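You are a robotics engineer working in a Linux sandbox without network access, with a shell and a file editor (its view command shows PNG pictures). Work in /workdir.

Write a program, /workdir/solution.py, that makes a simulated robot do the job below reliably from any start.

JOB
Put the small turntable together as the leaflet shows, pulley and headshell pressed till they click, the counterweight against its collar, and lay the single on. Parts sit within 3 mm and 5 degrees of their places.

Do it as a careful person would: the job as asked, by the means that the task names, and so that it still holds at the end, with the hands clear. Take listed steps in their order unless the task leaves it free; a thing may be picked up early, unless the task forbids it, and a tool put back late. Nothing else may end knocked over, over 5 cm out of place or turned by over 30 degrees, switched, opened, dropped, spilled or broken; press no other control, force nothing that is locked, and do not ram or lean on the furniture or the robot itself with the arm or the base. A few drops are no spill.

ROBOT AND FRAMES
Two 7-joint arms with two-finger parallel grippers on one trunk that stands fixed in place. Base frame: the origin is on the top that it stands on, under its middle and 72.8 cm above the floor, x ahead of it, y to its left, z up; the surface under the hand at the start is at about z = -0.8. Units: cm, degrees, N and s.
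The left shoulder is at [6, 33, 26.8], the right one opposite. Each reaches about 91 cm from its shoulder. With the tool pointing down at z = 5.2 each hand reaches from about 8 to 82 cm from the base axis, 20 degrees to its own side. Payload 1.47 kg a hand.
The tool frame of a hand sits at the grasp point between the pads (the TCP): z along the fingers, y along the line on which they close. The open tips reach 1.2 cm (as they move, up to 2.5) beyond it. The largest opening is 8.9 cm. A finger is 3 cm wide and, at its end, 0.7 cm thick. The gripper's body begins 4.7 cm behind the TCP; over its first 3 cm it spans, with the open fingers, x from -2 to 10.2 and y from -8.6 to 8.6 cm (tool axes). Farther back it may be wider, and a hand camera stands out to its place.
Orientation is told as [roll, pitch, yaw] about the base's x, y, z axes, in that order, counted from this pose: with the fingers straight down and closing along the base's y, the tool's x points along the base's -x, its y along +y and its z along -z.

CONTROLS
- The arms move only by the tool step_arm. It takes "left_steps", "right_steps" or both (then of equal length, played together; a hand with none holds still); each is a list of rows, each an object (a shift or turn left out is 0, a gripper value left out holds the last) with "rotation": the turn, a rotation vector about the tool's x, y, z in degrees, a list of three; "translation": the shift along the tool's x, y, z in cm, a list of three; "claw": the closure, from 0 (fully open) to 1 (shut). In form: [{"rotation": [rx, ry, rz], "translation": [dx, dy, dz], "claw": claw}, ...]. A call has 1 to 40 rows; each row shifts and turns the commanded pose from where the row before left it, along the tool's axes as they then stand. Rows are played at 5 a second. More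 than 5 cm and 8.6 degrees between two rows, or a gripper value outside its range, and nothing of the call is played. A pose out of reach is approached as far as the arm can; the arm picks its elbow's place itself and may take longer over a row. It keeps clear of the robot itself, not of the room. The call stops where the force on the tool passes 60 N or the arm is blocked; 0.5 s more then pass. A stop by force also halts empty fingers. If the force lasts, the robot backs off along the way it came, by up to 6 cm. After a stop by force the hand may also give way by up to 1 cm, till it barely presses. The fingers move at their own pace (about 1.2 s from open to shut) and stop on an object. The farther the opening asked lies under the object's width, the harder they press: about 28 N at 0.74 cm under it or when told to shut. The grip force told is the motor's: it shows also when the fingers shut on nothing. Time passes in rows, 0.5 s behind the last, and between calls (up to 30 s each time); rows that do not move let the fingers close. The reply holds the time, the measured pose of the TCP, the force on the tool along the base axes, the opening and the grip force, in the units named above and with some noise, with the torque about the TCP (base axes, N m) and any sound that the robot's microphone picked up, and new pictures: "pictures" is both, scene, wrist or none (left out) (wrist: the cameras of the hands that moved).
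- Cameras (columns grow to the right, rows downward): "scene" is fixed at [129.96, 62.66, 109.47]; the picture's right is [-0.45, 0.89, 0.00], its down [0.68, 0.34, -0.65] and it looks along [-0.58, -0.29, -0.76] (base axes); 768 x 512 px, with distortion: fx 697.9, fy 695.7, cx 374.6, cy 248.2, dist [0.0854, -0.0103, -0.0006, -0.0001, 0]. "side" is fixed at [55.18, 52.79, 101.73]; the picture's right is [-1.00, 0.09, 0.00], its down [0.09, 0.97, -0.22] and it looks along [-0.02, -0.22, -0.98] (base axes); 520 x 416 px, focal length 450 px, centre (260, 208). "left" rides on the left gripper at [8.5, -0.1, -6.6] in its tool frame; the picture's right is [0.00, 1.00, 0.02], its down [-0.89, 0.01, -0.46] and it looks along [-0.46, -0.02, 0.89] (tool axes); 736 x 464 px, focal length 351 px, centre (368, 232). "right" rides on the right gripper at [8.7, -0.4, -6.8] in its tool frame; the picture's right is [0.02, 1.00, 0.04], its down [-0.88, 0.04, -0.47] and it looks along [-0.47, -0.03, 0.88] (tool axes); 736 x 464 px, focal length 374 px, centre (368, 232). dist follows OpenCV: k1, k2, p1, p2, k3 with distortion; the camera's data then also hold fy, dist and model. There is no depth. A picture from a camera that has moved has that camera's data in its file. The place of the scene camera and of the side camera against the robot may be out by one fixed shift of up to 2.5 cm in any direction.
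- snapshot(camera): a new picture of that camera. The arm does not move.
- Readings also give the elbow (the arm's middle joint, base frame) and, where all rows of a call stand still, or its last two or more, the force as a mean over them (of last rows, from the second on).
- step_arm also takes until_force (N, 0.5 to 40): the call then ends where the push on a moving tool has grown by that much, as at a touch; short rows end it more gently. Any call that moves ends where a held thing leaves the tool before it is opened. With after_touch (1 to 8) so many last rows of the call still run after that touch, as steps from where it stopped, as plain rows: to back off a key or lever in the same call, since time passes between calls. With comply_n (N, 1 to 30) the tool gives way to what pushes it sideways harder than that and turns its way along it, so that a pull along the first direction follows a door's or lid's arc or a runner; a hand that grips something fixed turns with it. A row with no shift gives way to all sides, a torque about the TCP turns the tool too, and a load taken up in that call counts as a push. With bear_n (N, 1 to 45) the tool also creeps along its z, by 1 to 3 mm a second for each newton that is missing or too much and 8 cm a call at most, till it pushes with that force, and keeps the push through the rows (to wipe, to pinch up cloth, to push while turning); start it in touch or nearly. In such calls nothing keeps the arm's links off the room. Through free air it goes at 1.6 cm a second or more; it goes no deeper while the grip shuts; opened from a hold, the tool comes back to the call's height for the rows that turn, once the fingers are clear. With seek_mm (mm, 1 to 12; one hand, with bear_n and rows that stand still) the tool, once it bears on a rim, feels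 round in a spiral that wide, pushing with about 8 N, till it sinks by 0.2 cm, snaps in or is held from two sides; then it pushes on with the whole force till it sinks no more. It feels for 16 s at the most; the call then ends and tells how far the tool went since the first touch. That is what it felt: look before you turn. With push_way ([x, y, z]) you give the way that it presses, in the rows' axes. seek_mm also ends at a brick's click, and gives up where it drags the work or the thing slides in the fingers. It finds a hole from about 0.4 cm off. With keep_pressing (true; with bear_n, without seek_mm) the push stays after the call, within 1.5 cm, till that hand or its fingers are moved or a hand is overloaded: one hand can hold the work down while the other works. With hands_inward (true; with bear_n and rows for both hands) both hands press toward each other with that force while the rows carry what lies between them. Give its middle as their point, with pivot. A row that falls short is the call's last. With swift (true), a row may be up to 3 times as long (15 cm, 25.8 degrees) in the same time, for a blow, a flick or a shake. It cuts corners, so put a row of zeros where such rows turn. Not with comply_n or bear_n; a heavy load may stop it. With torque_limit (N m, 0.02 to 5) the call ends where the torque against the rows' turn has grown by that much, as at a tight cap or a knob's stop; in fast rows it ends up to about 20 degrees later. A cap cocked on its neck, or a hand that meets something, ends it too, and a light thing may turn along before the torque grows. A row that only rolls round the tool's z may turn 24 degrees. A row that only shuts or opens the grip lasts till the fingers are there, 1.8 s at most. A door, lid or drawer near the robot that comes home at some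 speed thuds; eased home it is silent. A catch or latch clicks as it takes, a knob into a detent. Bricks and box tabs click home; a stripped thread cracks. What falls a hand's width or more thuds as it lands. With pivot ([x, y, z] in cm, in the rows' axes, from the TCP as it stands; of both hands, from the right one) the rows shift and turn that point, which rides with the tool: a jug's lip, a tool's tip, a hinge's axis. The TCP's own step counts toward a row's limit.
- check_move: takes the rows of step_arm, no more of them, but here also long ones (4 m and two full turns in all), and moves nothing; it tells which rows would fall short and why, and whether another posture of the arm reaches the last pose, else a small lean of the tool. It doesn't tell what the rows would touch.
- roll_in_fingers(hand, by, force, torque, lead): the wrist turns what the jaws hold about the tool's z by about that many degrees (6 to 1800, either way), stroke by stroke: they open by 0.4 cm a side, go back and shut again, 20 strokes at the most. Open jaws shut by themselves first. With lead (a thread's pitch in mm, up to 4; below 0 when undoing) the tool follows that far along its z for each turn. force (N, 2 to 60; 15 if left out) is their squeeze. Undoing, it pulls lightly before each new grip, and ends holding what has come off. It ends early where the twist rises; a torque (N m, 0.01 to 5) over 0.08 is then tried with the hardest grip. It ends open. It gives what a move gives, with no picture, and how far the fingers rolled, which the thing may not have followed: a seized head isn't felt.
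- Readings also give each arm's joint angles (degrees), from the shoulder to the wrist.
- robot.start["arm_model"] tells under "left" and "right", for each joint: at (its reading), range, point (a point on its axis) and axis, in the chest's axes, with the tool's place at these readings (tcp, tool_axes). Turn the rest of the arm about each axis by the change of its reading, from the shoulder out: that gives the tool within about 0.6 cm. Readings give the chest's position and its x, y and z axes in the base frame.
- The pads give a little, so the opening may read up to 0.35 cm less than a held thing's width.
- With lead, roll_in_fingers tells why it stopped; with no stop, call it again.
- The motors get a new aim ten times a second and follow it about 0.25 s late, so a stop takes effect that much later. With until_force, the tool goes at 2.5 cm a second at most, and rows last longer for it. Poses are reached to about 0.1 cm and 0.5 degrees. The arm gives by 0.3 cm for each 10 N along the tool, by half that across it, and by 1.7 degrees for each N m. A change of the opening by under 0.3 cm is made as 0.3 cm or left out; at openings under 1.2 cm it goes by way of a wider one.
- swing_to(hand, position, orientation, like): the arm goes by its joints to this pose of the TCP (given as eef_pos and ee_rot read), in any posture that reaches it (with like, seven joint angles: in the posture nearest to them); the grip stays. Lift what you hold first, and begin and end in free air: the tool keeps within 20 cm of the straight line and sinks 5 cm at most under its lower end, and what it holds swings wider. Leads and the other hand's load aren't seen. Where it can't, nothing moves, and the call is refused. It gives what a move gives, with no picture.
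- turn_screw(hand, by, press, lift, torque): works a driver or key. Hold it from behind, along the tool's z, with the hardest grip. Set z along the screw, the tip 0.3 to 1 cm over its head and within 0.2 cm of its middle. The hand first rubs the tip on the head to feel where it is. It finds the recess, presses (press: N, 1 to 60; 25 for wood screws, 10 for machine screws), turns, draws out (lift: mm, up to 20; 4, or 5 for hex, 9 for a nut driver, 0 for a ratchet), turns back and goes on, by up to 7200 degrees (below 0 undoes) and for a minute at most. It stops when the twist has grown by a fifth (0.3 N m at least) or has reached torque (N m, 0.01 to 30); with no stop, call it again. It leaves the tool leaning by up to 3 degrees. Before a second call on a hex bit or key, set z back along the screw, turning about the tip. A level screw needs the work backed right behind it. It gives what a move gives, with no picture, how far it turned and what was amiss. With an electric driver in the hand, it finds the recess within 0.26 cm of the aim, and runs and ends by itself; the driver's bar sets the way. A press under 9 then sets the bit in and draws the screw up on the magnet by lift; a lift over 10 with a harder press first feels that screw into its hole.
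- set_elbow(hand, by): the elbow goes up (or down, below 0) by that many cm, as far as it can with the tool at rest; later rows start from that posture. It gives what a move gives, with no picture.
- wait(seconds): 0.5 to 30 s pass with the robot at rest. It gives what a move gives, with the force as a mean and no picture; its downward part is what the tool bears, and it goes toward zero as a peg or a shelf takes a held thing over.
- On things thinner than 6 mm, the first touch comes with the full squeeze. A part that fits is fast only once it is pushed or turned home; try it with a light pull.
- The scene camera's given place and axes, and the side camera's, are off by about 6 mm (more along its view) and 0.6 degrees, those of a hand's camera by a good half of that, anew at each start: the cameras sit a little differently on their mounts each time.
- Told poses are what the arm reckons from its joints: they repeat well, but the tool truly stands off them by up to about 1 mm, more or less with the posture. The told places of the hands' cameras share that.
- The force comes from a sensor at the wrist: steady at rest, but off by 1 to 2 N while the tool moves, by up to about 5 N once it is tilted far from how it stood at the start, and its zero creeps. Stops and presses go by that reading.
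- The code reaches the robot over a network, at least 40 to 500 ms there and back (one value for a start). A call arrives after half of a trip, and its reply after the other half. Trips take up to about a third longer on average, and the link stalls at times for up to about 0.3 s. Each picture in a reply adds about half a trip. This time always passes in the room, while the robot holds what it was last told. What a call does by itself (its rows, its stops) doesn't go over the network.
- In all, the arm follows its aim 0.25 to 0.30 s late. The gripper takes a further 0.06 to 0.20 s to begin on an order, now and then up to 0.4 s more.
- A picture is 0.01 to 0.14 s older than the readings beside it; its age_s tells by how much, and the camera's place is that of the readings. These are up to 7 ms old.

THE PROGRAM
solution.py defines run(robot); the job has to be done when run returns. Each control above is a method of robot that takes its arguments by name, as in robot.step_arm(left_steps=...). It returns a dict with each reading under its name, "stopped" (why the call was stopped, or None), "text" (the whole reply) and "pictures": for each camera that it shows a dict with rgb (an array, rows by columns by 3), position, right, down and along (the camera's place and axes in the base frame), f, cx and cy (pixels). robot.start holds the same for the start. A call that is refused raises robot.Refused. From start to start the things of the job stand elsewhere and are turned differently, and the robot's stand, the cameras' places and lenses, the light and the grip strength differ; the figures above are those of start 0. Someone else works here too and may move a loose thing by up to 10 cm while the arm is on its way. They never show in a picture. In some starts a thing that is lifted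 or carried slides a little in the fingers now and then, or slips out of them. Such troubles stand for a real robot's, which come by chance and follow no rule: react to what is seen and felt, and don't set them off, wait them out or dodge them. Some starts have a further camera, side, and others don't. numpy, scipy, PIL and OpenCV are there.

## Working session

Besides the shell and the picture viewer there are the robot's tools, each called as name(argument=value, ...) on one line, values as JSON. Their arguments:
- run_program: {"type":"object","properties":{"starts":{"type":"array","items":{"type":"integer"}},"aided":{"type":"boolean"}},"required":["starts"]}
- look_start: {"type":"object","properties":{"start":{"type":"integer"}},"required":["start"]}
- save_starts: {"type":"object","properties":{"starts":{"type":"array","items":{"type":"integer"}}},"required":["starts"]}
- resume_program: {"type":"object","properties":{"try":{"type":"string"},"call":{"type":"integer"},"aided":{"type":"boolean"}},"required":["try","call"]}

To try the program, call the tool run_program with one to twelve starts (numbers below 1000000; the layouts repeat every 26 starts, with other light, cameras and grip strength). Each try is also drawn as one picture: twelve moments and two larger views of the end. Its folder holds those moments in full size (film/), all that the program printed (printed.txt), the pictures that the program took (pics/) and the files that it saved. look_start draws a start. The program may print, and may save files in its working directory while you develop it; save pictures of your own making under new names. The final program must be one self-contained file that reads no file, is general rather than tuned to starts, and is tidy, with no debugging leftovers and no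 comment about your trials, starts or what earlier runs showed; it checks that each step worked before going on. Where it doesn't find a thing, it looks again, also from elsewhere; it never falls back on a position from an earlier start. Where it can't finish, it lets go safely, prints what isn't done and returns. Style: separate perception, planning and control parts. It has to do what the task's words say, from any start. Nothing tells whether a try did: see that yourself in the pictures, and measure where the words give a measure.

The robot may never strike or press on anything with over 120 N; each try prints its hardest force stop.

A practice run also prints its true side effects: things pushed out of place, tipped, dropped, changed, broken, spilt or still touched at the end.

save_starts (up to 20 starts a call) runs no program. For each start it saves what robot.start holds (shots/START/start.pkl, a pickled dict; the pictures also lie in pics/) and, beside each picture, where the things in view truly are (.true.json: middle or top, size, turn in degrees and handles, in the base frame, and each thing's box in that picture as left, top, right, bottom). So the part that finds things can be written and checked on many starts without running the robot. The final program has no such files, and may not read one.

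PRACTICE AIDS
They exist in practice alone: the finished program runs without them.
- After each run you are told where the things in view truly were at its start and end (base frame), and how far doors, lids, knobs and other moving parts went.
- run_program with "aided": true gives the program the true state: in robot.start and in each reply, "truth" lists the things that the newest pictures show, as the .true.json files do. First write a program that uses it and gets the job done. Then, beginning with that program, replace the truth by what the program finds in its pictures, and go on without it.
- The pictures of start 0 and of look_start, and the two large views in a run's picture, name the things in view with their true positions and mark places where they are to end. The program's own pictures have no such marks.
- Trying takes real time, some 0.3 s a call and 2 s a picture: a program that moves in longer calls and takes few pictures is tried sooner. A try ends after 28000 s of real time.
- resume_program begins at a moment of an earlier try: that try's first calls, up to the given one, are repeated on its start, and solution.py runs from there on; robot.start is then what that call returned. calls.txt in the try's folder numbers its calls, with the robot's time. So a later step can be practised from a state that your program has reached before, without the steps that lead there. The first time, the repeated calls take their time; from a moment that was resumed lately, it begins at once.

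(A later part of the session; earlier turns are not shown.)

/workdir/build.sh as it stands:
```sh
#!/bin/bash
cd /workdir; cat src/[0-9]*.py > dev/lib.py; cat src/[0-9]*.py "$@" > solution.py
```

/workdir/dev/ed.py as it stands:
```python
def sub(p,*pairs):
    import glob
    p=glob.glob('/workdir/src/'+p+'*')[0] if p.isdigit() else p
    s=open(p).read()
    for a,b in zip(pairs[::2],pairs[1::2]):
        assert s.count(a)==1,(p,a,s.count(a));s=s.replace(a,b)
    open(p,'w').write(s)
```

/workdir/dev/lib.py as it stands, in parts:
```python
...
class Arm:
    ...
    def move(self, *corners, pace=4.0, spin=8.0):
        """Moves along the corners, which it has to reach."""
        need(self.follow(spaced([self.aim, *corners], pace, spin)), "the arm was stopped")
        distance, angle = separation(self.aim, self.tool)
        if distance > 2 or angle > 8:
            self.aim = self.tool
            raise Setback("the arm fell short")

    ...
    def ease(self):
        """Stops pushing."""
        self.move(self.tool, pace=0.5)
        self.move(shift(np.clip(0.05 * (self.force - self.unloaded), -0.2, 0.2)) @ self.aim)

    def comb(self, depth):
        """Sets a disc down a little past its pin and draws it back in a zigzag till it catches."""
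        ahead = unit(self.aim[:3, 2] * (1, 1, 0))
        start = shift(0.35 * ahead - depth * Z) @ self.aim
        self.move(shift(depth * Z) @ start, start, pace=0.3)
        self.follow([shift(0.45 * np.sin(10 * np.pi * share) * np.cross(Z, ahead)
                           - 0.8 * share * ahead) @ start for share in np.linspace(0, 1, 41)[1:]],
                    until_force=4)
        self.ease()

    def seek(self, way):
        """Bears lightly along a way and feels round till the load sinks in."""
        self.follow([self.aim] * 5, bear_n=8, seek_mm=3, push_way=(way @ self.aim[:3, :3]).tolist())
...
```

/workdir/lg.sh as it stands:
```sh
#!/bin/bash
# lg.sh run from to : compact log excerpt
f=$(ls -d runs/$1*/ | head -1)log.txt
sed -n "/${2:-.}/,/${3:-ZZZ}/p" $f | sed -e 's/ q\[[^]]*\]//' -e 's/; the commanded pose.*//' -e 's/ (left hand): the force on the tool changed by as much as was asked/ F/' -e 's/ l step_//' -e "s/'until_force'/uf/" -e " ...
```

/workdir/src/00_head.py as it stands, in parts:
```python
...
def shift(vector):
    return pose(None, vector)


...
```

```bash
cd /workdir && python3 - <<'E'
exec(open('dev/ed.py').read())
sub('60','''        self.move(shift(np.clip(0.05 * (self.force - self.unloaded), -0.2, 0.2)) @ self.aim)
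''','','''                    until_force=4)
        self.ease()
''','''                    until_force=4)
        self.ease()
        pull = (self.force - self.unloaded) * (1, 1, 0)
        self.move(shift(np.clip(0.05 * pull, -0.2, 0.2)) @ self.aim)
''')
E
./build.sh dev/dbg.py dev/hook.py
```

```text
(no output)
```

run_program(starts=[0,2,3,5,7,8,9,10], aided=true)

```text
start 0: the program ran to its end; ended at 310 s after 170 calls; force stops 0; side effects: deck arm is still touched; picture: runs/016_start0/film.png
truly, at the start (base frame, cm): turntable plinth middle [60.4, 20.5, 5.0], turned 3.0 degrees; idler wheel middle [59.6, 36.1, 0.6], turned -173.0 degrees; platter hub middle [82.8, 33.8, 2.7], turned -99.0 degrees; teal platter middle [34.2, 18.0, 2.8], turned 49.0 degrees; tone arm middle [22.1, 22.6, 4.2], turned -179.0 degrees; counterweight middle [47.2, 33.3, 1.3], turned 180.0 degrees; centre adaptor middle [68.8, 38.0, 0.5], turned 60.0 degrees; vinyl single middle [84.2, 18.9, 2.7], turned 180.0 degrees; motor pulley middle [62.5, 34.9, 0.8], turned 59.0 degrees; headshell middle [37.0, 32.6, 1.2], turned 72.0 degrees; leaflet middle [60.3, -10.4, 12.5], turned 178.0 degrees; red work board middle [58.3, 22.3, 2.5], turned -179.0 degrees
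truly, at the end (base frame, cm): turntable plinth middle [60.4, 20.5, 5.0], turned 3.0 degrees; idler wheel middle [53.6, 17.7, 6.5], turned -135.0 degrees; platter hub middle [56.9, 20.3, 6.9], turned -55.0 degrees; teal platter middle [56.9, 20.2, 7.9], turned 33.0 degrees; tone arm middle [68.6, 33.3, 22.2], turned 4.0 degrees; counterweight middle [47.2, 33.3, 1.3], turned 180.0 degrees; centre adaptor middle [68.8, 38.0, 0.5], turned 60.0 degrees; vinyl single middle [84.2, 18.9, 2.7], turned 180.0 degrees; motor pulley middle [51.8, 16.3, 6.4], turned 118.0 degrees; headshell middle [37.0, 32.6, 1.2], turned 72.0 degrees; leaflet middle [60.3, -10.4, 12.5], turned 178.0 degrees; red work board middle [58.3, 22.3, 2.5], turned -179.0 degrees
tone arm: it found no way there; nothing moved
tone arm: it found no way there; nothing moved
tone arm: a pose is out of reach
tone arm: a pose is out of reach
letting go: a pose is out of reach
letting go: a pose is out of reach
letting go: a pose is out of reach
Not fitted: tone arm, counterweight, headshell, adaptor, single.

start 2: the program ran to its end; ended at 348 s after 205 calls; force stops 0; side effects: deck arm is still touched; picture: runs/016_start2/film.png
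truly, at the start (base frame, cm): turntable plinth middle [53.5, 18.2, 5.3], turned -163.0 degrees; idler wheel middle [55.8, 37.2, 0.9], turned 162.0 degrees; platter hub middle [79.5, 38.2, 3.0], turned 153.0 degrees; teal platter middle [29.2, 18.1, 3.1], turned 101.0 degrees; tone arm middle [17.0, 22.3, 4.5], turned -177.0 degrees; counterweight middle [41.7, 33.7, 1.6], turned -177.0 degrees; centre adaptor middle [71.5, 39.5, 0.8], turned 79.0 degrees; vinyl single middle [79.1, 20.5, 3.0], turned 15.0 degrees; motor pulley middle [47.7, 36.2, 1.1], turned -124.0 degrees; headshell middle [31.2, 31.7, 1.5], turned -88.0 degrees; leaflet middle [53.8, -4.3, 12.8], turned -178.0 degrees; red work board middle [53.2, 23.1, 2.8], turned -177.0 degrees
truly, at the end (base frame, cm): turntable plinth middle [53.5, 18.2, 5.3], turned -163.0 degrees; idler wheel middle [59.4, 22.5, 6.8], turned -160.0 degrees; platter hub middle [56.8, 19.2, 7.2], turned 178.0 degrees; teal platter middle [56.9, 19.3, 8.2], turned 155.0 degrees; tone arm middle [17.0, 22.2, 22.3], turned -177.0 degrees; counterweight middle [41.7, 33.7, 1.6], turned -177.0 degrees; centre adaptor middle [71.5, 39.6, 0.8], turned 79.0 degrees; vinyl single middle [79.2, 20.5, 3.0], turned 15.0 degrees; motor pulley middle [60.8, 24.3, 6.7], turned -68.0 degrees; headshell middle [31.2, 31.7, 1.5], turned -88.0 degrees; leaflet middle [53.8, -4.3, 12.8], turned -178.0 degrees; red work board middle [53.2, 23.1, 2.8], turned -177.0 degrees
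pulley: the fingers met something
pulley: it slipped out of the fingers
tone arm: it found no way there; nothing moved
tone arm: it found no way there; nothing moved
tone arm: a pose is out of reach
tone arm: a pose is out of reach
letting go: a pose is out of reach
letting go: a pose is out of reach
letting go: a pose is out of reach
Not fitted: tone arm, counterweight, headshell, adaptor, single.

start 3: the program ran to its end; ended at 450 s after 275 calls; force stops 0; side effects: none; picture: runs/016_start3/film.png
truly, at the start (base frame, cm): turntable plinth middle [57.2, 10.0, 5.2], turned 170.0 degrees; idler wheel middle [49.7, 33.8, -0.1], turned 36.0 degrees; platter hub middle [79.2, 25.9, 2.9], turned 179.0 degrees; teal platter middle [34.3, 11.8, 3.0], turned 12.0 degrees; tone arm middle [22.4, 16.8, 4.3], turned 179.0 degrees; counterweight middle [47.8, 26.5, 1.4], turned 179.0 degrees; centre adaptor middle [69.7, 25.0, 1.0], turned -62.0 degrees; vinyl single middle [84.3, 10.8, 2.8], turned -4.0 degrees; motor pulley middle [53.3, 26.0, 1.0], turned -41.0 degrees; headshell middle [39.0, 25.3, 1.3], turned -142.0 degrees; leaflet middle [57.3, -15.3, 12.6], turned 175.0 degrees; red work board middle [58.5, 15.1, 2.6], turned 179.0 degrees
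truly, at the end (base frame, cm): turntable plinth middle [57.2, 10.0, 5.2], turned 170.0 degrees; idler wheel middle [64.4, 11.1, 6.7], turned 4.0 degrees; platter hub middle [60.7, 9.4, 7.1], turned -154.0 degrees; teal platter middle [60.7, 9.4, 8.1], turned -11.0 degrees; tone arm middle [47.5, 9.5, 8.5], turned 170.0 degrees; counterweight middle [47.0, 28.9, 1.1], turned 77.0 degrees; centre adaptor middle [69.7, 25.0, 1.0], turned -62.0 degrees; vinyl single middle [84.3, 10.8, 2.8], turned -4.0 degrees; motor pulley middle [66.5, 12.1, 6.6], turned -20.0 degrees; headshell middle [39.0, 25.3, 1.3], turned -142.0 degrees; leaflet middle [57.3, -15.3, 12.6], turned 175.0 degrees; red work board middle [58.6, 15.1, 2.6], turned 179.0 degrees
pulley: it slipped out of the fingers
pulley: the fingers missed it
platter: a pose is out of reach
counterweight: it slipped out of the fingers
counterweight: there is no way to grasp it
counterweight: there is no way to grasp it
counterweight: there is no way to grasp it
Not fitted: counterweight, headshell, adaptor, single.

start 5: the program ran to its end; ended at 528 s after 330 calls; force stops 0; side effects: none; picture: runs/016_start5/film.png
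truly, at the start (base frame, cm): turntable plinth middle [58.5, 12.6, 5.4], turned 172.0 degrees; idler wheel middle [60.6, 29.6, 1.0], turned 97.0 degrees; platter hub middle [83.4, 32.2, 3.1], turned 179.0 degrees; teal platter middle [35.5, 12.8, 3.2], turned 128.0 degrees; tone arm middle [23.3, 17.1, 4.6], turned -178.0 degrees; counterweight middle [48.2, 28.3, 1.7], turned -178.0 degrees; centre adaptor middle [69.2, 29.0, 1.2], turned 153.0 degrees; vinyl single middle [85.5, 14.7, 3.1], turned 2.0 degrees; motor pulley middle [57.4, 28.1, 1.2], turned -134.0 degrees; headshell middle [39.1, 30.3, 1.6], turned 84.0 degrees; leaflet middle [62.4, -15.7, 12.9], turned -172.0 degrees; red work board middle [59.5, 17.5, 2.9], turned -178.0 degrees
truly, at the end (base frame, cm): turntable plinth middle [58.5, 12.6, 5.4], turned 172.0 degrees; idler wheel middle [65.7, 14.0, 6.9], turned 129.0 degrees; platter hub middle [62.0, 12.1, 7.3], turned -149.0 degrees; teal platter middle [62.0, 12.1, 8.3], turned 111.0 degrees; tone arm middle [48.8, 11.8, 8.8], turned 171.0 degrees; counterweight middle [47.9, 5.5, 9.7], turned 171.0 degrees; centre adaptor middle [62.0, 12.1, 9.5], turned 137.0 degrees; vinyl single middle [62.0, 12.2, 8.9], turned -55.0 degrees; motor pulley middle [67.8, 15.0, 6.8], turned -133.0 degrees; headshell middle [49.6, 21.1, 9.6], turned 171.0 degrees; red work board middle [59.5, 17.5, 2.9], turned -178.0 degrees; leaflet middle [62.4, -15.7, 12.9], turned -172.0 degrees
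The turntable is put together.

start 7: the program ran to its end; ended at 720 s after 332 calls; force stops 0; side effects: none; picture: runs/016_start7/film.png
truly, at the start (base frame, cm): turntable plinth middle [56.4, 17.7, 4.9], turned 178.0 degrees; idler wheel middle [57.1, 37.2, 0.1], turned 81.0 degrees; platter hub middle [64.0, 31.5, 2.6], turned -123.0 degrees; teal platter middle [33.6, 18.0, 2.7], turned -138.0 degrees; tone arm middle [21.7, 23.0, 4.1], turned 179.0 degrees; counterweight middle [47.1, 32.8, 1.2], turned 179.0 degrees; centre adaptor middle [85.4, 37.3, 0.3], turned -103.0 degrees; vinyl single middle [83.6, 17.4, 2.6], turned 14.0 degrees; motor pulley middle [50.3, 31.9, 0.7], turned 150.0 degrees; headshell middle [38.1, 31.4, 1.1], turned 115.0 degrees; leaflet middle [44.0, -9.8, 12.4], turned -176.0 degrees; red work board middle [57.9, 21.5, 2.4], turned 179.0 degrees
truly, at the end (base frame, cm): turntable plinth middle [56.4, 17.7, 4.9], turned 178.0 degrees; idler wheel middle [63.4, 19.8, 6.4], turned 30.0 degrees; platter hub middle [59.9, 17.6, 6.8], turned -158.0 degrees; teal platter middle [59.9, 17.5, 7.8], turned -147.0 degrees; tone arm middle [46.9, 15.8, 8.3], turned 177.0 degrees; counterweight middle [46.6, 9.3, 9.2], turned 177.0 degrees; centre adaptor middle [59.9, 17.6, 9.0], turned -178.0 degrees; vinyl single middle [59.9, 17.6, 8.4], turned -40.0 degrees; headshell middle [46.6, 25.1, 9.1], turned 177.0 degrees; red work board middle [57.9, 21.5, 2.4], turned 179.0 degrees; leaflet middle [44.0, -9.8, 12.4], turned -176.0 degrees
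truly, parts that move: white player clock key slides from 0 (shut) to 3 (open) mm: -0 at the start, -0 to -0 on the way, -0 at the end; clock reset key slides from 0 (shut) to 3 (open) mm: -0 at the start, -0 to -0 on the way, -0 at the end
idler: it did not go on
The turntable is put together.

start 8: the program ran to its end; ended at 222 s after 132 calls; force stops 0; side effects: none; picture: runs/016_start8/film.png
truly, at the start (base frame, cm): turntable plinth middle [57.3, 9.9, 5.4], turned -170.0 degrees; idler wheel middle [33.1, 24.1, 1.0], turned -85.0 degrees; platter hub middle [78.0, 25.5, 3.1], turned 168.0 degrees; teal platter middle [34.2, 11.4, 3.2], turned -95.0 degrees; tone arm middle [22.7, 17.3, 4.5], turned 175.0 degrees; counterweight middle [48.0, 27.3, 1.6], turned 103.0 degrees; centre adaptor middle [55.3, 25.5, 1.2], turned -75.0 degrees; vinyl single middle [84.0, 6.7, 3.0], turned 1.0 degrees; motor pulley middle [53.5, 31.4, 0.3], turned 143.0 degrees; headshell middle [39.0, 27.1, 1.5], turned 143.0 degrees; leaflet middle [56.1, -18.8, 12.8], turned 176.0 degrees; red work board middle [58.6, 12.9, 2.8], turned 175.0 degrees
truly, at the end (base frame, cm): turntable plinth middle [57.3, 9.9, 5.4], turned -170.0 degrees; idler wheel middle [63.8, 13.4, 6.9], turned -27.0 degrees; platter hub middle [56.5, -7.6, 1.9], turned -30.0 degrees; teal platter middle [34.2, 11.4, 3.2], turned -95.0 degrees; tone arm middle [22.7, 17.3, 4.5], turned 175.0 degrees; counterweight middle [48.0, 27.3, 1.6], turned 103.0 degrees; centre adaptor middle [55.3, 25.5, 1.2], turned -75.0 degrees; vinyl single middle [84.0, 6.7, 3.0], turned 1.0 degrees; motor pulley middle [65.4, 15.0, 6.8], turned -169.0 degrees; headshell middle [39.0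, 27.1, 1.5], turned 143.0 degrees; red work board middle [58.7, 12.9, 2.8], turned 175.0 degrees; leaflet middle [56.1, -19.6, 12.8], turned 176.0 degrees
hub: the arm was stopped
hub: it slipped out of the fingers
hub: the arm was stopped
hub: it slipped out of the fingers
Not fitted: hub, platter, tone arm, counterweight, headshell, adaptor, single.

start 9: the program ran to its end; ended at 625 s after 348 calls; force stops 0; side effects: none; picture: runs/016_start9/film.png
truly, at the start (base frame, cm): turntable plinth middle [53.8, 11.4, 5.3], turned 176.0 degrees; idler wheel middle [49.0, 33.3, 0.5], turned 0.0 degrees; platter hub middle [84.7, 25.9, 3.0], turned 90.0 degrees; teal platter middle [31.0, 15.2, 3.1], turned -76.0 degrees; tone arm middle [19.4, 20.9, 4.5], turned 176.0 degrees; counterweight middle [45.4, 29.1, 1.6], turned 176.0 degrees; centre adaptor middle [68.3, 32.1, 0.7], turned 49.0 degrees; vinyl single middle [80.9, 11.4, 3.0], turned -179.0 degrees; motor pulley middle [60.7, 33.0, 0.2], turned -160.0 degrees; headshell middle [37.5, 29.9, 1.5], turned -65.0 degrees; leaflet middle [41.6, -12.8, 12.8], turned 176.0 degrees; red work board middle [55.4, 17.1, 2.8], turned 176.0 degrees
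truly, at the end (base frame, cm): turntable plinth middle [53.7, 11.1, 5.3], turned 178.0 degrees; idler wheel middle [60.7, 13.2, 6.8], turned -44.0 degrees; platter hub middle [57.2, 10.9, 7.2], turned 130.0 degrees; teal platter middle [57.2, 11.0, 8.2], turned -83.0 degrees; tone arm middle [44.1, 9.3, 8.7], turned 178.0 degrees; counterweight middle [43.9, 2.9, 9.6], turned 178.0 degrees; centre adaptor middle [68.3, 32.1, 0.7], turned 50.0 degrees; vinyl single middle [80.9, 11.4, 3.0], turned -178.0 degrees; motor pulley middle [62.6, 14.4, 6.7], turned 139.0 degrees; headshell middle [39.9, 24.3, 1.2], turned -46.0 degrees; leaflet middle [41.6, -12.8, 12.8], turned 176.0 degrees; red work board middle [55.4, 17.1, 2.8], turned 176.0 degrees
truly, parts that move: black player clock key slides from 0 (shut) to 3 (open) mm: -0 at the start, -0 to -0 on the way, -0 at the end; clock reset key slides from 0 (shut) to 3 (open) mm: -0 at the start, -0 to -0 on the way, -0 at the end
headshell: it is not to be seen in its seat
headshell: there is no way to grasp it
headshell: there is no way to grasp it
headshell: there is no way to grasp it
Not fitted: headshell, adaptor, single.

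start 10: the program ran to its end; ended at 558 s after 312 calls; force stops 0; side effects: none; picture: runs/016_start10/film.png
truly, at the start (base frame, cm): turntable plinth middle [55.6, 16.9, 4.9], turned -166.0 degrees; idler wheel middle [73.8, 26.5, 0.5], turned -40.0 degrees; platter hub middle [82.1, 31.3, 2.6], turned -56.0 degrees; teal platter middle [32.7, 13.3, 2.7], turned -133.0 degrees; tone arm middle [20.3, 16.9, 4.1], turned -174.0 degrees; counterweight middle [44.4, 29.5, 1.2], turned -174.0 degrees; centre adaptor middle [69.8, 32.2, 0.7], turned 167.0 degrees; vinyl single middle [82.4, 18.2, 2.6], turned -8.0 degrees; motor pulley middle [50.0, 29.1, 0.7], turned -20.0 degrees; headshell middle [36.6, 28.0, 1.1], turned -154.0 degrees; leaflet middle [50.9, -13.9, 12.4], turned 176.0 degrees; red work board middle [56.4, 19.4, 2.4], turned -174.0 degrees
truly, at the end (base frame, cm): turntable plinth middle [55.6, 16.9, 4.9], turned -165.0 degrees; idler wheel middle [61.7, 21.0, 6.4], turned 19.0 degrees; platter hub middle [59.0, 17.8, 6.8], turned -19.0 degrees; teal platter middle [59.0, 17.8, 7.8], turned -130.0 degrees; tone arm middle [47.0, 12.4, 8.3], turned -166.0 degrees; counterweight middle [48.6, 6.2, 9.2], turned -166.0 degrees; centre adaptor middle [59.0, 17.8, 9.0], turned 154.0 degrees; vinyl single middle [59.1, 17.9, 8.4], turned -54.0 degrees; motor pulley middle [63.2, 22.7, 6.3], turned 82.0 degrees; headshell middle [44.0, 21.2, 9.1], turned -166.0 degrees; leaflet middle [50.9, -13.9, 12.4], turned 176.0 degrees; red work board middle [56.4, 19.4, 2.4], turned -174.0 degrees
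truly, parts that move: black player clock key slides from 0 (shut) to 3 (open) mm: -0 at the start, -0 to -0 on the way, -0 at the end; clock reset key slides from 0 (shut) to 3 (open) mm: -0 at the start, -0 to -0 on the way, -0 at the end
pulley: the fingers met something
hub: it is not where it was
The turntable is put together.
```

```bash
cd /workdir && cat > ev.sh <<'E'
#!/bin/bash
# ev.sh run pattern before [nth]: lines before an event
W=${W:-170} ./lg.sh $1 | grep -v "^best_fit\|^wide_fit\|^-- measure\|^sits" | awk -v p="$2" -v b=$3 -v n=${4:-1} '{a[NR]=$0} $0~p{c++; if(c==n){for(i=NR-b;i<=NR;i++)print a[i]; exit}}'; echo
E
chmod +x ev.sh; ./ev.sh 016_start2 "!! pulley" 4; ./ev.sh 016_start2 "!! pulley" 7 2; ./ev.sh 016_start3 "!! pulley" 6;  ./ev.sh 016_start3 "!! pulley" 8 2; ./ev.sh 016_start3 "!! counter" 7; ./ev.sh 016_start10 "!! pulley" 4; grep "~ hub" runs/016_start10/log.txt | head -2
```

```text
  #30 66.7 5  p[47.68,36.26,5.35] r[-0.2,-0.1,179.5] F[0.2,-0.3,0.0] w2.6 
track_part: pulley [47.6  36.29  0.17] tilt 0.0 yaw -0.7 ERR [-0.1   0.09 -0.93] (tilt 0 yaw -124.0) 
  #32 68.0 1  p[47.65,36.27,5.18] r[-0.3,0.0,179.5] F[-0.4,-0.3,0.2] w2.6 
  #33 70.5 10 {uf: 7} p[47.66,36.29,2.99] r[-0.2,0.0,179.5] F[0.2,-0.1,0.1] w2.6 stopped in row 9 F
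!! pulley: the fingers met something

  #52 102.2 1  p[47.61,36.32,2.98] r[0.1,0.1,179.3] F[-0.4,1.9,3.0] w1.36 
  #53 103.6 3  p[47.61,36.32,2.98] r[0.1,0.1,179.3] F[-0.3,1.9,2.9] w1.36 
  ~ pulley [47.7, 36.3, 1.1] -> [47.8, 36.3, 5.1] -124.0 0
  #54 105.7 7  p[47.62,36.29,6.92] r[0.3,0.0,179.3] F[-0.1,-0.1,-0.2] w1.36 
-- offer pulley @54
  ~ pulley [47.8, 36.3, 5.1] -> [49.5, 33.2, 1.1] -115.0 0
  #55 107.5 8  p[53.6,26.23,12.09] r[0.2,0.1,-153.2] F[-0.1,0.2,-0.3] w0.0 stopped in row 5 (left hand): the held thing left the tool
!! pulley: it slipped out of the fingers

  #34 64.4 1  p[53.4,26.02,5.67] r[0.1,0.1,173.5] F[-0.4,0.1,0.1] w2.59 
  #35 67.0 10 {uf: 7} p[53.46,25.99,2.77] r[0.0,0.2,173.5] F[-0.8,0.1,3.3] w2.59 
  #36 68.4 1  p[53.52,25.91,2.8] r[-0.1,0.1,173.7] F[-0.8,-1.5,4.0] w1.37 
  #37 69.6 3  p[53.52,25.91,2.8] r[-0.1,0.1,173.7] F[-0.8,-1.4,4.0] w1.37 
  ~ pulley [53.3, 25.9, 1.0] -> [52.9, 26.4, 1.0] -39.0 0
  #38 71.3 7  p[53.4,26.01,6.41] r[-0.2,0.0,173.8] F[-0.4,0.3,-0.1] w0.0 stopped in row 7 (left hand): the held thing left the tool
!! pulley: it slipped out of the fingers

  #52 97.4 5  p[52.99,26.44,5.59] r[0.1,0.0,177.3] F[-0.4,0.1,0.3] w2.59 
track_part: pulley [52.98 26.42  0.61] tilt 0.0 yaw -2.8 ERR [-5.12 -0.78 -0.39] (tilt 0 yaw -40.0) 
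  ~ pulley [58.1, 27.2, 1.0] -> [60.2, 27.5, 1.0] -40.0 0
  #54 98.5 1  p[52.95,26.43,5.6] r[0.1,0.0,177.3] F[-0.6,0.0,0.0] w2.59 
  #55 101.1 10 {uf: 7} p[53.01,26.41,2.77] r[0.0,0.0,177.3] F[-0.3,-0.1,2.5] w2.59 
  #56 102.7 1  p[52.97,26.46,2.69] r[0.0,0.0,177.3] F[-1.1,0.0,2.8] w0.0 
  #57 103.9 3  p[52.97,26.46,2.69] r[0.0,0.0,177.3] F[-1.3,0.1,3.0] w0.0 
  #58 105.3 1  p[53.0,26.41,2.78] r[0.1,0.0,177.3] F[-0.7,-0.5,4.5] w2.55 
!! pulley: the fingers missed it

  #244 389.8 1  p[47.85,26.15,3.34] r[-0.2,-0.2,-91.0] F[-0.6,0.4,1.0] w2.37 
  #245 391.0 3  p[47.85,26.15,3.34] r[-0.2,-0.2,-91.0] F[-0.6,0.6,0.9] w2.37 
  ~ counterweight [47.8, 26.5, 1.4] -> [47.9, 26.5, 5.4] 179.0 90
  #246 393.1 7  p[47.95,26.09,7.3] r[-0.2,-0.2,-91.0] F[-0.5,0.6,-0.3] w2.37 
-- offer counterweight @246
  ~ counterweight [47.9, 26.5, 5.4] -> [47.0, 28.9, 1.1] 77.0 0
  #247 395.3 12  p[46.59,11.94,17.35] r[-0.1,0.4,-95.8] F[-0.2,0.4,0.4] w0.0 stopped in row 8 (left hand): the held thing left the tool
!! counterweight: it slipped out of the fingers

  #30 69.7 5  p[49.89,29.25,4.75] r[0.0,0.0,107.9] F[0.4,0.3,0.1] w2.57 
track_part: pulley [50.02 29.23  0.13] tilt 0.0 yaw -72.2 ERR [ 0.02  0.13 -0.57] (tilt 0 yaw -20.0) 
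  #32 71.1 1  p[49.96,29.21,5.2] r[0.0,0.0,107.9] F[0.0,0.2,0.0] w2.57 
  #33 74.0 10 {uf: 7} p[50.03,29.26,2.54] r[0.0,0.0,107.9] F[-0.3,0.3,0.8] w2.57 stopped in row 10 F
!! pulley: the fingers met something

  ~ hub [82.1, 31.3, 2.6] -> [88.6, 30.1, 2.3] -56.0 35
  ~ hub [88.6, 30.1, 2.3] -> [88.6, 30.1, 6.3] -56.0 35
```

```bash
cd /workdir && W=200 ./lg.sh 016_start8 "take hub" | grep -v "^best_fit\|^wide_fit\|^-- measure\|^sits" | tail -n +9 | head -48
```

```text
track_part: hub [78.03 25.55  2.96] tilt 0.0 yaw -50.4 ERR [ 0.03  0.05 -0.14] (tilt 0 yaw 168.0) 
  #99 163.4 1  p[77.73,25.91,6.62] r[-0.1,12.1,129.7] F[-0.1,-0.2,0.4] w6.37 
  #100 166.0 10 {uf: 7} p[78.09,25.45,3.62] r[0.0,12.0,129.7] F[-0.1,-0.4,0.2] w6.37 
  #101 167.9 1  p[78.09,25.46,3.65] r[-0.1,12.0,129.7] F[-0.2,-0.5,0.6] w5.15 
  #102 169.2 3  p[78.09,25.46,3.65] r[-0.1,12.0,129.7] F[-0.2,-0.4,0.6] w5.15 
  #103 170.7 7  p[78.21,25.37,7.25] r[-0.2,12.2,129.7] F[0.1,-0.4,0.1] w2.56 stopped in row 6 (left hand): the held thing left the tool
!! hub: the arm was stopped
==== -- attempt 1 hub @103
  #104 173.3 l wait 0 {'seconds': 2} p[78.2,25.38,7.23] r[-0.1,12.1,129.7] F[0.0,-0.4,-0.1] w0.72 
-- offer hub @105
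  ~ hub [78.1, 25.5, 3.1] -> [55.8, 5.7, 12.1] -103.0 2
  #106 177.3 15  p[55.85,5.8,16.25] r[0.0,12.1,-140.2] F[-0.1,-0.4,-1.1] w0.72 
!! hub: it slipped out of the fingers
==== -- attempt 2 hub @106
  #107 179.9 l wait 0 {'seconds': 2} p[55.87,5.8,16.22] r[-0.1,12.1,-140.3] F[0.0,-0.4,-1.0] w0.72 
  ~ hub [55.8, 5.7, 12.0] -> [59.9, 7.8, 18.9] -101.0 21
  #109 181.7 5  p[61.16,8.93,22.71] r[0.1,-10.2,-140.2] F[0.6,0.0,-0.3] w0.72 
  #110 182.9 l swing 0  p[61.16,8.92,22.76] r[0.0,-10.1,-140.1] F[0.5,0.0,-1.1] w0.72 
  ~ hub [59.9, 7.8, 18.9] -> [60.6, 8.4, 7.3] -106.0 1
  #111 184.8 1  p[61.19,8.93,22.76] r[0.1,-10.1,-140.1] F[0.5,0.2,-0.1] w8.89 heard: thud
  #113 187.3 8  p[54.05,0.67,22.95] r[0.1,25.1,-120.0] F[-0.3,0.0,-0.2] w8.89 
  #115 190.2 10  p[54.77,11.97,22.79] r[0.1,-10.1,-70.2] F[0.1,-0.3,0.1] w8.89 
find_small_part: hub hub [60.64  8.41  7.31] tilt 0.0 yaw -0.0 ERR [0.04 0.01 0.01] (tilt 0 yaw -106.0) 
-- take hub @116
plan_picking: grasp 0 side -76 cost 0.1 
  #117 194.3 1  p[54.76,11.93,22.75] r[0.1,-10.0,-70.3] F[0.2,-0.3,0.2] w6.41 
  #118 200.4 26  p[59.0,12.77,17.61] r[0.0,0.0,103.6] F[0.1,-0.3,0.2] w6.41 
track_part: hub [60.59  8.46  7.35] tilt 0.0 yaw -76.2 ERR [-0.01  0.06  0.05] (tilt 0 yaw -106.0) 
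  #120 201.4 1  p[59.01,12.78,17.62] r[0.0,0.0,103.8] F[0.2,-0.1,0.2] w6.41 
  #121 203.0 5  p[60.63,8.4,10.8] r[0.0,0.0,103.8] F[0.5,-0.1,0.2] w6.41 
track_part: hub [60.6   8.49  7.22] tilt 0.0 yaw -76.2 ERR [ 0.    0.09 -0.08] (tilt 0 yaw -106.0) 
  #123 204.1 1  p[60.61,8.44,10.7] r[0.0,0.0,103.8] F[0.2,-0.1,0.2] w6.41 
  #124 206.7 10 {uf: 7} p[60.57,8.44,7.65] r[0.0,0.0,103.8] F[0.4,-0.4,0.3] w6.41 
  #125 208.4 1  p[60.58,8.44,7.64] r[0.0,0.0,103.8] F[0.7,-0.2,0.4] w5.11 
  #126 209.6 3  p[60.58,8.44,7.64] r[0.0,0.0,103.8] F[0.5,0.0,0.6] w5.11 
  ~ hub [60.6, 8.4, 7.3] -> [60.6, 8.4, 11.3] -106.0 0
  #127 211.6 7  p[60.61,8.48,11.65] r[0.0,0.0,103.8] F[0.4,-0.1,-1.0] w5.11 
-- offer hub @127
  ~ hub [60.6, 8.4, 11.3] -> [55.9, 1.8, 6.7] 21.0 138
  #128 213.9 15  p[58.51,8.3,14.95] r[0.0,0.1,160.2] F[0.3,0.0,0.1] w2.38 stopped in row 9 (left hand): the held thing left the tool
!! hub: the arm was stopped
==== -- attempt 3 hub @128
  ~ hub [55.9, 1.8, 6.7] -> [56.5, -7.6, 1.9] -30.0 35
  ~ leaflet [56.1, -18.8, 12.8] -> [56.1, -19.6, 12.8] 176.0 0
  #129 216.5 l wait 0 {'seconds': 2} p[58.5,8.28,14.94] r[0.0,0.1,160.1] F[0.2,-0.2,0.1] w0.0 
-- offer hub @130
  #131 219.1 8  p[56.81,8.04,17.46] r[0.3,-0.1,-155.5] F[0.5,-0.3,0.3] w0.0 
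!! hub: it slipped out of the fingers
```

```bash
cd /workdir && W=150 ./lg.sh 016_start9 "push_home head" "!!" | grep -v " r step\|^to_go" | head -40; ./ev.sh 016_start7 "!! idler" 17 | cut -c1-250; ./ev.sh 016_start0 "!! tone" 5;./ev.sh 016_start3 "!! platter" 4; grep -h "stopped in row\|leant" runs/016*/log.txt | sed 's/.*| *stopped in row [0-9]*//;s/.*\] *stopped in row [0-9]*//' | cut -c1-90 | sort | uniq -c
```

```text
-- push_home headshell @221
  #222 366.8 3  p[44.8,19.05,11.29] r[-0.2,-15.2,86.1] F[0.5,0.1,-0.2] w1.6 
  #223 367.6 1  p[44.8,19.05,11.29] r[-0.2,-15.2,86.1] F[0.4,0.1,-0.1] w1.6 
  #224 368.5 1  p[44.8,19.05,11.29] r[-0.2,-15.2,86.1] F[0.4,0.1,-0.1] w1.6 
  #225 369.4 1  p[44.79,19.05,11.39] r[-0.2,-15.2,86.6] F[0.3,0.1,-0.3] w1.6 
  #226 370.2 1  p[44.8,19.04,11.38] r[-0.2,-15.2,86.1] F[0.4,-0.2,-0.2] w1.6 
  #227 371.1 1  p[44.79,19.05,11.38] r[-0.2,-15.2,86.1] F[0.3,-0.1,-0.2] w1.6 
  ~ headshell [44.2, 20.4, 9.4] -> [44.1, 19.9, 9.3] 176.0 90
  #228 373.7 15 {uf: 4} p[44.7,18.59,11.28] r[-0.1,-15.4,86.3] F[0.5,0.7,0.1] w1.6 stopped in row 10 F
  ~ headshell [44.1, 19.9, 9.3] -> [44.2, 20.3, 9.3] 176.0 90
  #229 374.6 1  p[44.79,19.02,11.29] r[-0.2,-15.3,86.3] F[0.2,-0.1,-0.3] w1.6 
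  #230 375.4 1  p[44.79,19.02,11.27] r[-0.1,-15.4,86.3] F[0.2,-0.4,-0.3] w1.6 
  #231 376.3 1  p[44.79,19.03,11.17] r[0.3,-14.8,86.2] F[0.4,-0.2,0.0] w1.6 
  #232 377.2 1  p[44.77,19.11,11.26] r[-0.2,-15.4,86.2] F[0.2,-0.5,0.0] w1.6 
  ~ headshell [44.2, 20.4, 9.3] -> [44.2, 19.9, 9.2] 176.0 90
  #233 379.8 16 {uf: 4} p[44.8,18.58,11.17] r[-0.1,-15.4,86.3] F[0.3,0.6,0.1] w1.6 stopped in row 10 F
  ~ headshell [44.2, 19.9, 9.2] -> [44.1, 20.4, 9.5] 176.0 90
  #234 380.9 2  p[44.7,19.08,11.43] r[-0.2,-15.3,86.3] F[0.2,-0.3,-0.2] w1.6 
  #235 381.7 1  p[44.65,19.05,11.4] r[-0.3,-14.9,86.3] F[0.4,0.0,0.0] w1.6 
  ~ headshell [44.1, 20.4, 9.4] -> [44.0, 19.8, 9.4] 176.0 90
  #236 384.4 15 {uf: 4} p[44.64,18.52,11.4] r[-0.3,-14.9,86.3] F[0.9,0.6,0.0] w1.6 stopped in row 10 F
  ~ headshell [44.0, 19.8, 9.4] -> [44.3, 20.4, 9.4] 176.0 90
  #237 385.4 2  p[44.89,19.04,11.37] r[-0.1,-15.4,86.3] F[0.2,0.0,-0.3] w1.6 
  ~ headshell [44.3, 20.4, 9.4] -> [44.2, 19.9, 9.4] 176.0 90
  #238 388.1 15 {uf: 4} p[44.84,18.57,11.33] r[-0.2,-15.4,86.3] F[0.6,0.7,0.1] w1.6 stopped in row 10 F
  ~ headshell [44.2, 19.9, 9.4] -> [44.1, 20.3, 9.6] 176.0 90
  #239 389.2 2  p[44.74,19.02,11.56] r[0.3,-15.2,86.2] F[0.3,0.1,-0.2] w1.6 
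  #240 390.1 1  p[44.83,19.02,11.56] r[-0.2,-15.4,86.2] F[0.1,-0.3,-0.3] w1.6 
  #241 390.9 1  p[44.84,19.12,11.44] r[-0.2,-15.4,86.3] F[0.2,0.1,-0.2] w1.6 
  #242 391.8 1  p[44.75,19.02,11.54] r[0.2,-14.8,86.2] F[0.4,-0.3,-0.1] w1.6 
  #243 392.6 1  p[44.75,19.02,11.53] r[-0.2,-15.4,86.2] F[0.3,-0.1,-0.1] w1.6 
  ~ headshell [44.2, 20.3, 9.6] -> [44.1, 19.2, 9.5] 176.0 90
  #244 396.3 15 {uf: 4} p[44.73,17.9,11.47] r[-0.2,-15.4,86.3] F[0.3,1.9,0.2] w1.6 
  #245 397.2 1  p[44.65,17.9,11.44] r[-0.2,-15.4,86.4] F[0.7,3.3,0.3] w1.6 
  #246 398.0 1  p[44.7,17.89,11.43] r[-0.1,-15.4,86.4] F[0.5,4.3,0.7] w1.6 
  #249 413.4 r swing 0  p[62.3,2.86,19.08] r[0.2,-0.1,-149.9] F[-0.3,0.4,0.0] w0.0 
  #261 430.9 1  p[44.72,17.86,11.48] r[-0.2,-15.4,86.3] F[0.4,2.4,0.0] w1.6 
  #262 431.7 1  p[44.67,17.86,11.49] r[-0.2,-15.5,86.4] F[0.7,2.9,0.0] w1.6 
  #263 432.6 1  p[44.71,17.85,11.49] r[-0.2,-15.5,86.4] F[0.5,4.2,0.1] w1.6 
  #264 433.4 1  p[44.69,17.84,11.48] r[-0.1,-15.6,86.5] F[0.6,6.2,0.5] w1.6 
  #77 171.4 1  p[63.67,19.97,10.25] r[-0.6,-14.5,-166.8] F[-0.5,0.0,-0.7] w2.95 
  #78 172.7 1  p[63.72,19.85,10.27] r[-0.6,-14.5,-166.9] F[-0.3,0.1,-0.3] w2.95 
  #79 173.9 1  p[63.82,19.93,10.37] r[-0.6,-14.5,-166.9] F[-0.3,0.0,-0.3] w2.95 
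  #80 175.1 1  p[63.65,19.95,10.34] r[-0.8,-14.0,-166.8] F[-0.3,-0.1,-0.5] w2.95 
-- push_home idler @80
  #81 176.8 3  p[63.65,19.95,10.34] r[-0.8,-14.0,-166.9] F[-0.4,0.0,-0.5] w2.95 
to_go: 1.42 
  ~ idler [63.5, 19.9, 7.9] -> [63.6, 19.9, 7.5] 4.0 1
  #82 179.5 18 {uf: 4} p[63.66,19.92,9.94] r[-0.8,-14.0,-166.9] F[-0.3,0.1,0.4] w2.95 stopped in row 8 F
to_go: 1.02 
  ~ idler [63.6, 19.9, 7.5] -> [63.4, 19.8, 6.4] 1.0 2
  #83 186.2 5 {'bear_n': 8,'seek_mm': 3} p[63.43,19.82,8.78] r[-0.3,-14.2,-166.9] F[-0.3,0.2,0.3] w2.92 the left tool went since the first touch: [-0.22, -0.1, -1.13] | s
to_go: -0.14 
  #84 187.4 1 {uf: 4} p[63.44,19.82,8.79] r[-0.3,-14.2,-166.9] F[-0.6,0.2,-0.2] w2.92 
to_go: -0.13 
  ~ idler [63.4, 19.8, 6.4] -> [63.7, 19.9, 8.7] 1.0 1
  #85 189.8 7  p[63.73,19.92,11.05] r[-0.3,-14.2,-166.9] F[-0.4,0.0,-0.7] w2.92 
!! idler: it did not go on

  ~ tone arm [22.1, 22.6, 4.2] -> [22.0, 22.6, 8.2] -179.0 90
  #155 284.6 7  p[22.08,18.83,9.92] r[0.0,20.2,-90.1] F[0.1,-0.3,-0.4] w2.2 
-- offer tone arm @155
  ~ tone arm [22.0, 22.6, 8.2] -> [68.6, 33.3, 17.7] 4.0 90
  #156 290.4 25  p[68.32,37.12,19.49] r[0.1,19.9,93.4] F[-0.3,-0.2,-0.5] w2.2 
!! tone arm: it found no way there; nothing moved

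-- take platter @165
plan_picking: grasp 0 side 9 cost 1.1 
  #166 269.9 1  p[60.15,9.25,11.49] r[-0.3,12.4,-175.3] F[-0.4,0.5,0.4] w3.96 
  #167 272.6 6  p[60.12,9.23,24.01] r[0.1,12.3,-175.3] F[-0.5,0.5,0.6] w3.96 
!! platter: a pose is out of reach

     21  (left hand): it sank and bears again, or is held from two sides; the commanded pose is no
     62  (left hand): the force on the tool changed by as much as was asked; the commanded pose no
      5  (left hand): the held thing left the tool; the commanded pose is now the measured one
      3  (right hand): the force on the tool changed by as much as was asked; the commanded pose n
```

```bash
cd /workdir && W=150 ./lg.sh 016_start9 "#258" "!!" | grep -v "^to_go" | cut -c1-130| head -36; W=170 ./lg.sh 016_start9 "offer head" "push_home head" | grep "fit\|load"; for s in 5 7 10; do W=170 ./lg.sh 016_start$s "push_home head" "let_go head" | grep -v " r step" | grep -B2 "snap" | cut -c1-100; done
```

```text
  #258 428.3 r step_ 1  p[62.34,2.86,7.03] r[-0.1,0.6,-149.9] F[-3.9,-2.6,25.2] w0.0 
  #259 429.2 r step_ 1  p[62.33,2.86,7.04] r[-0.1,0.8,-149.9] F[-2.6,-1.0,26.6] w0.0 
  #260 430.0 r step_ 1  p[62.34,2.86,7.03] r[-0.1,0.7,-149.9] F[-4.8,-2.6,30.7] w0.0 
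  #261 430.9 1  p[44.72,17.86,11.48] r[-0.2,-15.4,86.3] F[0.4,2.4,0.0] w1.6 
  #262 431.7 1  p[44.67,17.86,11.49] r[-0.2,-15.5,86.4] F[0.7,2.9,0.0] w1.6 
  #263 432.6 1  p[44.71,17.85,11.49] r[-0.2,-15.5,86.4] F[0.5,4.2,0.1] w1.6 
  #264 433.4 1  p[44.69,17.84,11.48] r[-0.1,-15.6,86.5] F[0.6,6.2,0.5] w1.6 
  #265 434.3 1  p[44.69,17.83,11.48] r[-0.1,-15.6,86.5] F[0.7,7.8,0.8] w1.6 
  #266 435.1 1  p[44.7,17.83,11.48] r[-0.1,-15.6,86.5] F[0.7,7.7,0.8] w1.6 
  #267 436.0 1  p[44.62,17.81,11.5] r[-0.1,-15.8,86.6] F[1.0,9.7,1.2] w1.6 
  #268 436.9 1  p[44.63,17.79,11.54] r[0.0,-15.9,86.6] F[0.9,10.3,0.7] w1.6 
  #269 437.7 1  p[44.63,17.78,11.54] r[0.0,-15.9,86.6] F[1.0,10.3,0.7] w1.6 
  #270 438.6 1  p[44.6,17.75,11.59] r[0.0,-16.0,86.8] F[1.1,12.1,0.8] w1.6 
  #271 439.4 1  p[44.63,17.72,11.6] r[0.1,-16.0,86.7] F[1.1,12.9,1.0] w1.6 
  #272 440.3 1  p[44.58,17.69,11.61] r[0.0,-16.0,86.8] F[1.4,13.0,0.8] w1.6 
  #273 441.1 1  p[44.53,17.52,11.61] r[0.0,-16.0,86.8] F[1.5,12.5,0.6] w1.6 
  #274 442.0 1  p[44.58,17.51,11.62] r[0.1,-16.1,86.8] F[1.3,13.4,0.7] w1.6 
  #275 442.8 1  p[44.58,17.5,11.62] r[0.1,-16.1,86.8] F[1.2,12.9,0.7] w1.6 
  #276 443.7 1  p[44.55,17.37,11.64] r[0.0,-16.1,86.8] F[1.1,12.9,0.8] w1.6 
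  #277 444.5 1  p[44.57,17.29,11.68] r[0.1,-16.2,86.8] F[0.6,13.5,0.4] w1.6 
  #278 446.2 5  p[44.56,17.43,11.64] r[0.1,-16.1,86.7] F[-0.4,-0.5,-0.2] w1.6 
  #279 449.3 r step_ 12  p[62.18,2.76,19.04] r[-0.2,0.5,-149.8] F[-0.2,0.4,0.0] w0.0 
  #280 453.4 r step_ 17  p[45.42,-6.84,34.23] r[43.3,32.0,-33.1] F[-1.2,0.5,1.0] w0.0 
  #281 454.6 r swing 0  p[45.54,-6.72,34.27] r[42.5,31.9,-33.6] F[-1.4,0.3,0.9] w0.0 
  #282 456.6 r step_ 1  p[45.55,-6.73,34.25] r[42.5,31.9,-33.6] F[-1.3,0.1,0.8] w8.88 
  #283 457.5 1  p[44.58,17.61,11.56] r[0.1,-16.1,86.7] F[-0.5,-0.6,0.4] w1.6 
-- let_go headshell @283
  ~ headshell [43.9, 19.0, 9.6] -> [39.9, 24.3, 1.2] -46.0 90
  #284 458.8 1  p[44.57,17.63,11.54] r[0.1,-16.1,86.7] F[0.3,-0.4,0.1] w2.6 
  #285 460.8 7  p[44.48,16.49,15.41] r[0.0,-16.1,86.7] F[0.1,-0.2,-0.2] w2.6 
best_fit: 0.78 plinth [53.67 11.14  5.33] tilt 0.2 yaw 177.6 ERR [-0.03  0.04  0.03] (tilt 0 yaw 178.0) 
best_fit: 0.50 tone arm [44.05  9.36  8.65] tilt 0.2 yaw 87.9 ERR [-0.05  0.06 -0.05] (tilt 90 yaw 178.0) 
wide_fit: 0.33 headshell [43.89 18.55  9.19] tilt 0.4 yaw 91.3 ERR [ 3.99 -5.75  7.99] (tilt 90 yaw -46.0) 
!! headshell: it is not to be seen in its seat
best_fit: 0.74 headshell [43.36 22.47 18.31] tilt 0.1 yaw 86.1 ERR [-0.04 -0.13  0.11] (tilt 90 yaw 175.0) 
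wide_fit: 0.78 headshell [43.41 22.7  18.21] tilt 1.3 yaw 85.0 ERR [0.01 0.1  0.01] (tilt 90 yaw 175.0) 
measure_load: headshell [43.36 22.47 18.31] tilt 0.1 yaw 86.1 ERR [-0.04 -0.13  0.11] (tilt 90 yaw 175.0) | held [-1.18  0.01  1.9 ] [-0.26  0.   -0.97] 
best_fit: 0.73 plinth [53.89 11.42  5.27] tilt 0.5 yaw 176.7 ERR [ 0.09  0.02 -0.03] (tilt 0 yaw 176.0) 
best_fit: 0.73 headshell [44.13 20.88  9.21] tilt 0.3 yaw 86.9 ERR [-0.07 -0.12  0.01] (tilt 90 yaw 176.0) 
wide_fit: 0.78 headshell [44.16 21.09  9.11] tilt 1.0 yaw 85.7 ERR [-0.04  0.09 -0.09] (tilt 90 yaw 176.0) 
measure_load: headshell [44.13 20.88  9.21] tilt 0.3 yaw 86.9 ERR [-0.07 -0.12  0.01] (tilt 90 yaw 176.0) | held [-1.2   0.02  1.89] [-0.26  0.   -0.97] 
best_fit: 0.71 plinth [53.82 11.39  5.31] tilt 0.2 yaw 176.3 ERR [ 0.02 -0.01  0.01] (tilt 0 yaw 176.0) 
best_fit: 0.68 tone arm [44.17  9.85  8.69] tilt 0.3 yaw 86.2 ERR [-0.03  0.05 -0.01] (tilt 90 yaw 176.0) 
  #250 401.3 1  p[50.18,20.28,11.54] r[-0.5,-13.8,-98.2] F[1.1,9.9,0.9] w1.6 
  #251 402.1 1  p[50.19,20.25,11.57] r[-0.6,-13.8,-98.1] F[1.6,10.4,0.6] w1.6 
  #252 402.9 1  p[50.14,20.18,11.51] r[-0.6,-13.7,-98.2] F[0.5,11.0,0.6] w1.6 heard: snap
  #258 555.9 1  p[47.19,24.18,10.84] r[0.3,-0.4,88.0] F[0.0,9.4,0.8] w1.55 
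  #259 557.1 1  p[47.2,24.17,10.85] r[0.3,-0.4,88.0] F[0.0,9.3,0.7] w1.55 
  #260 558.3 1  p[47.17,24.16,10.9] r[0.3,-0.4,88.1] F[-0.2,10.2,0.9] w1.55 heard: snap
to_go: 0.18 
  #239 432.6 1  p[44.87,20.78,11.08] r[0.0,15.7,104.2] F[-1.2,3.1,0.0] w1.55 
  #240 433.5 1  p[44.91,20.68,11.05] r[0.0,15.5,104.3] F[-0.9,3.3,-0.7] w1.55 heard: snap
```

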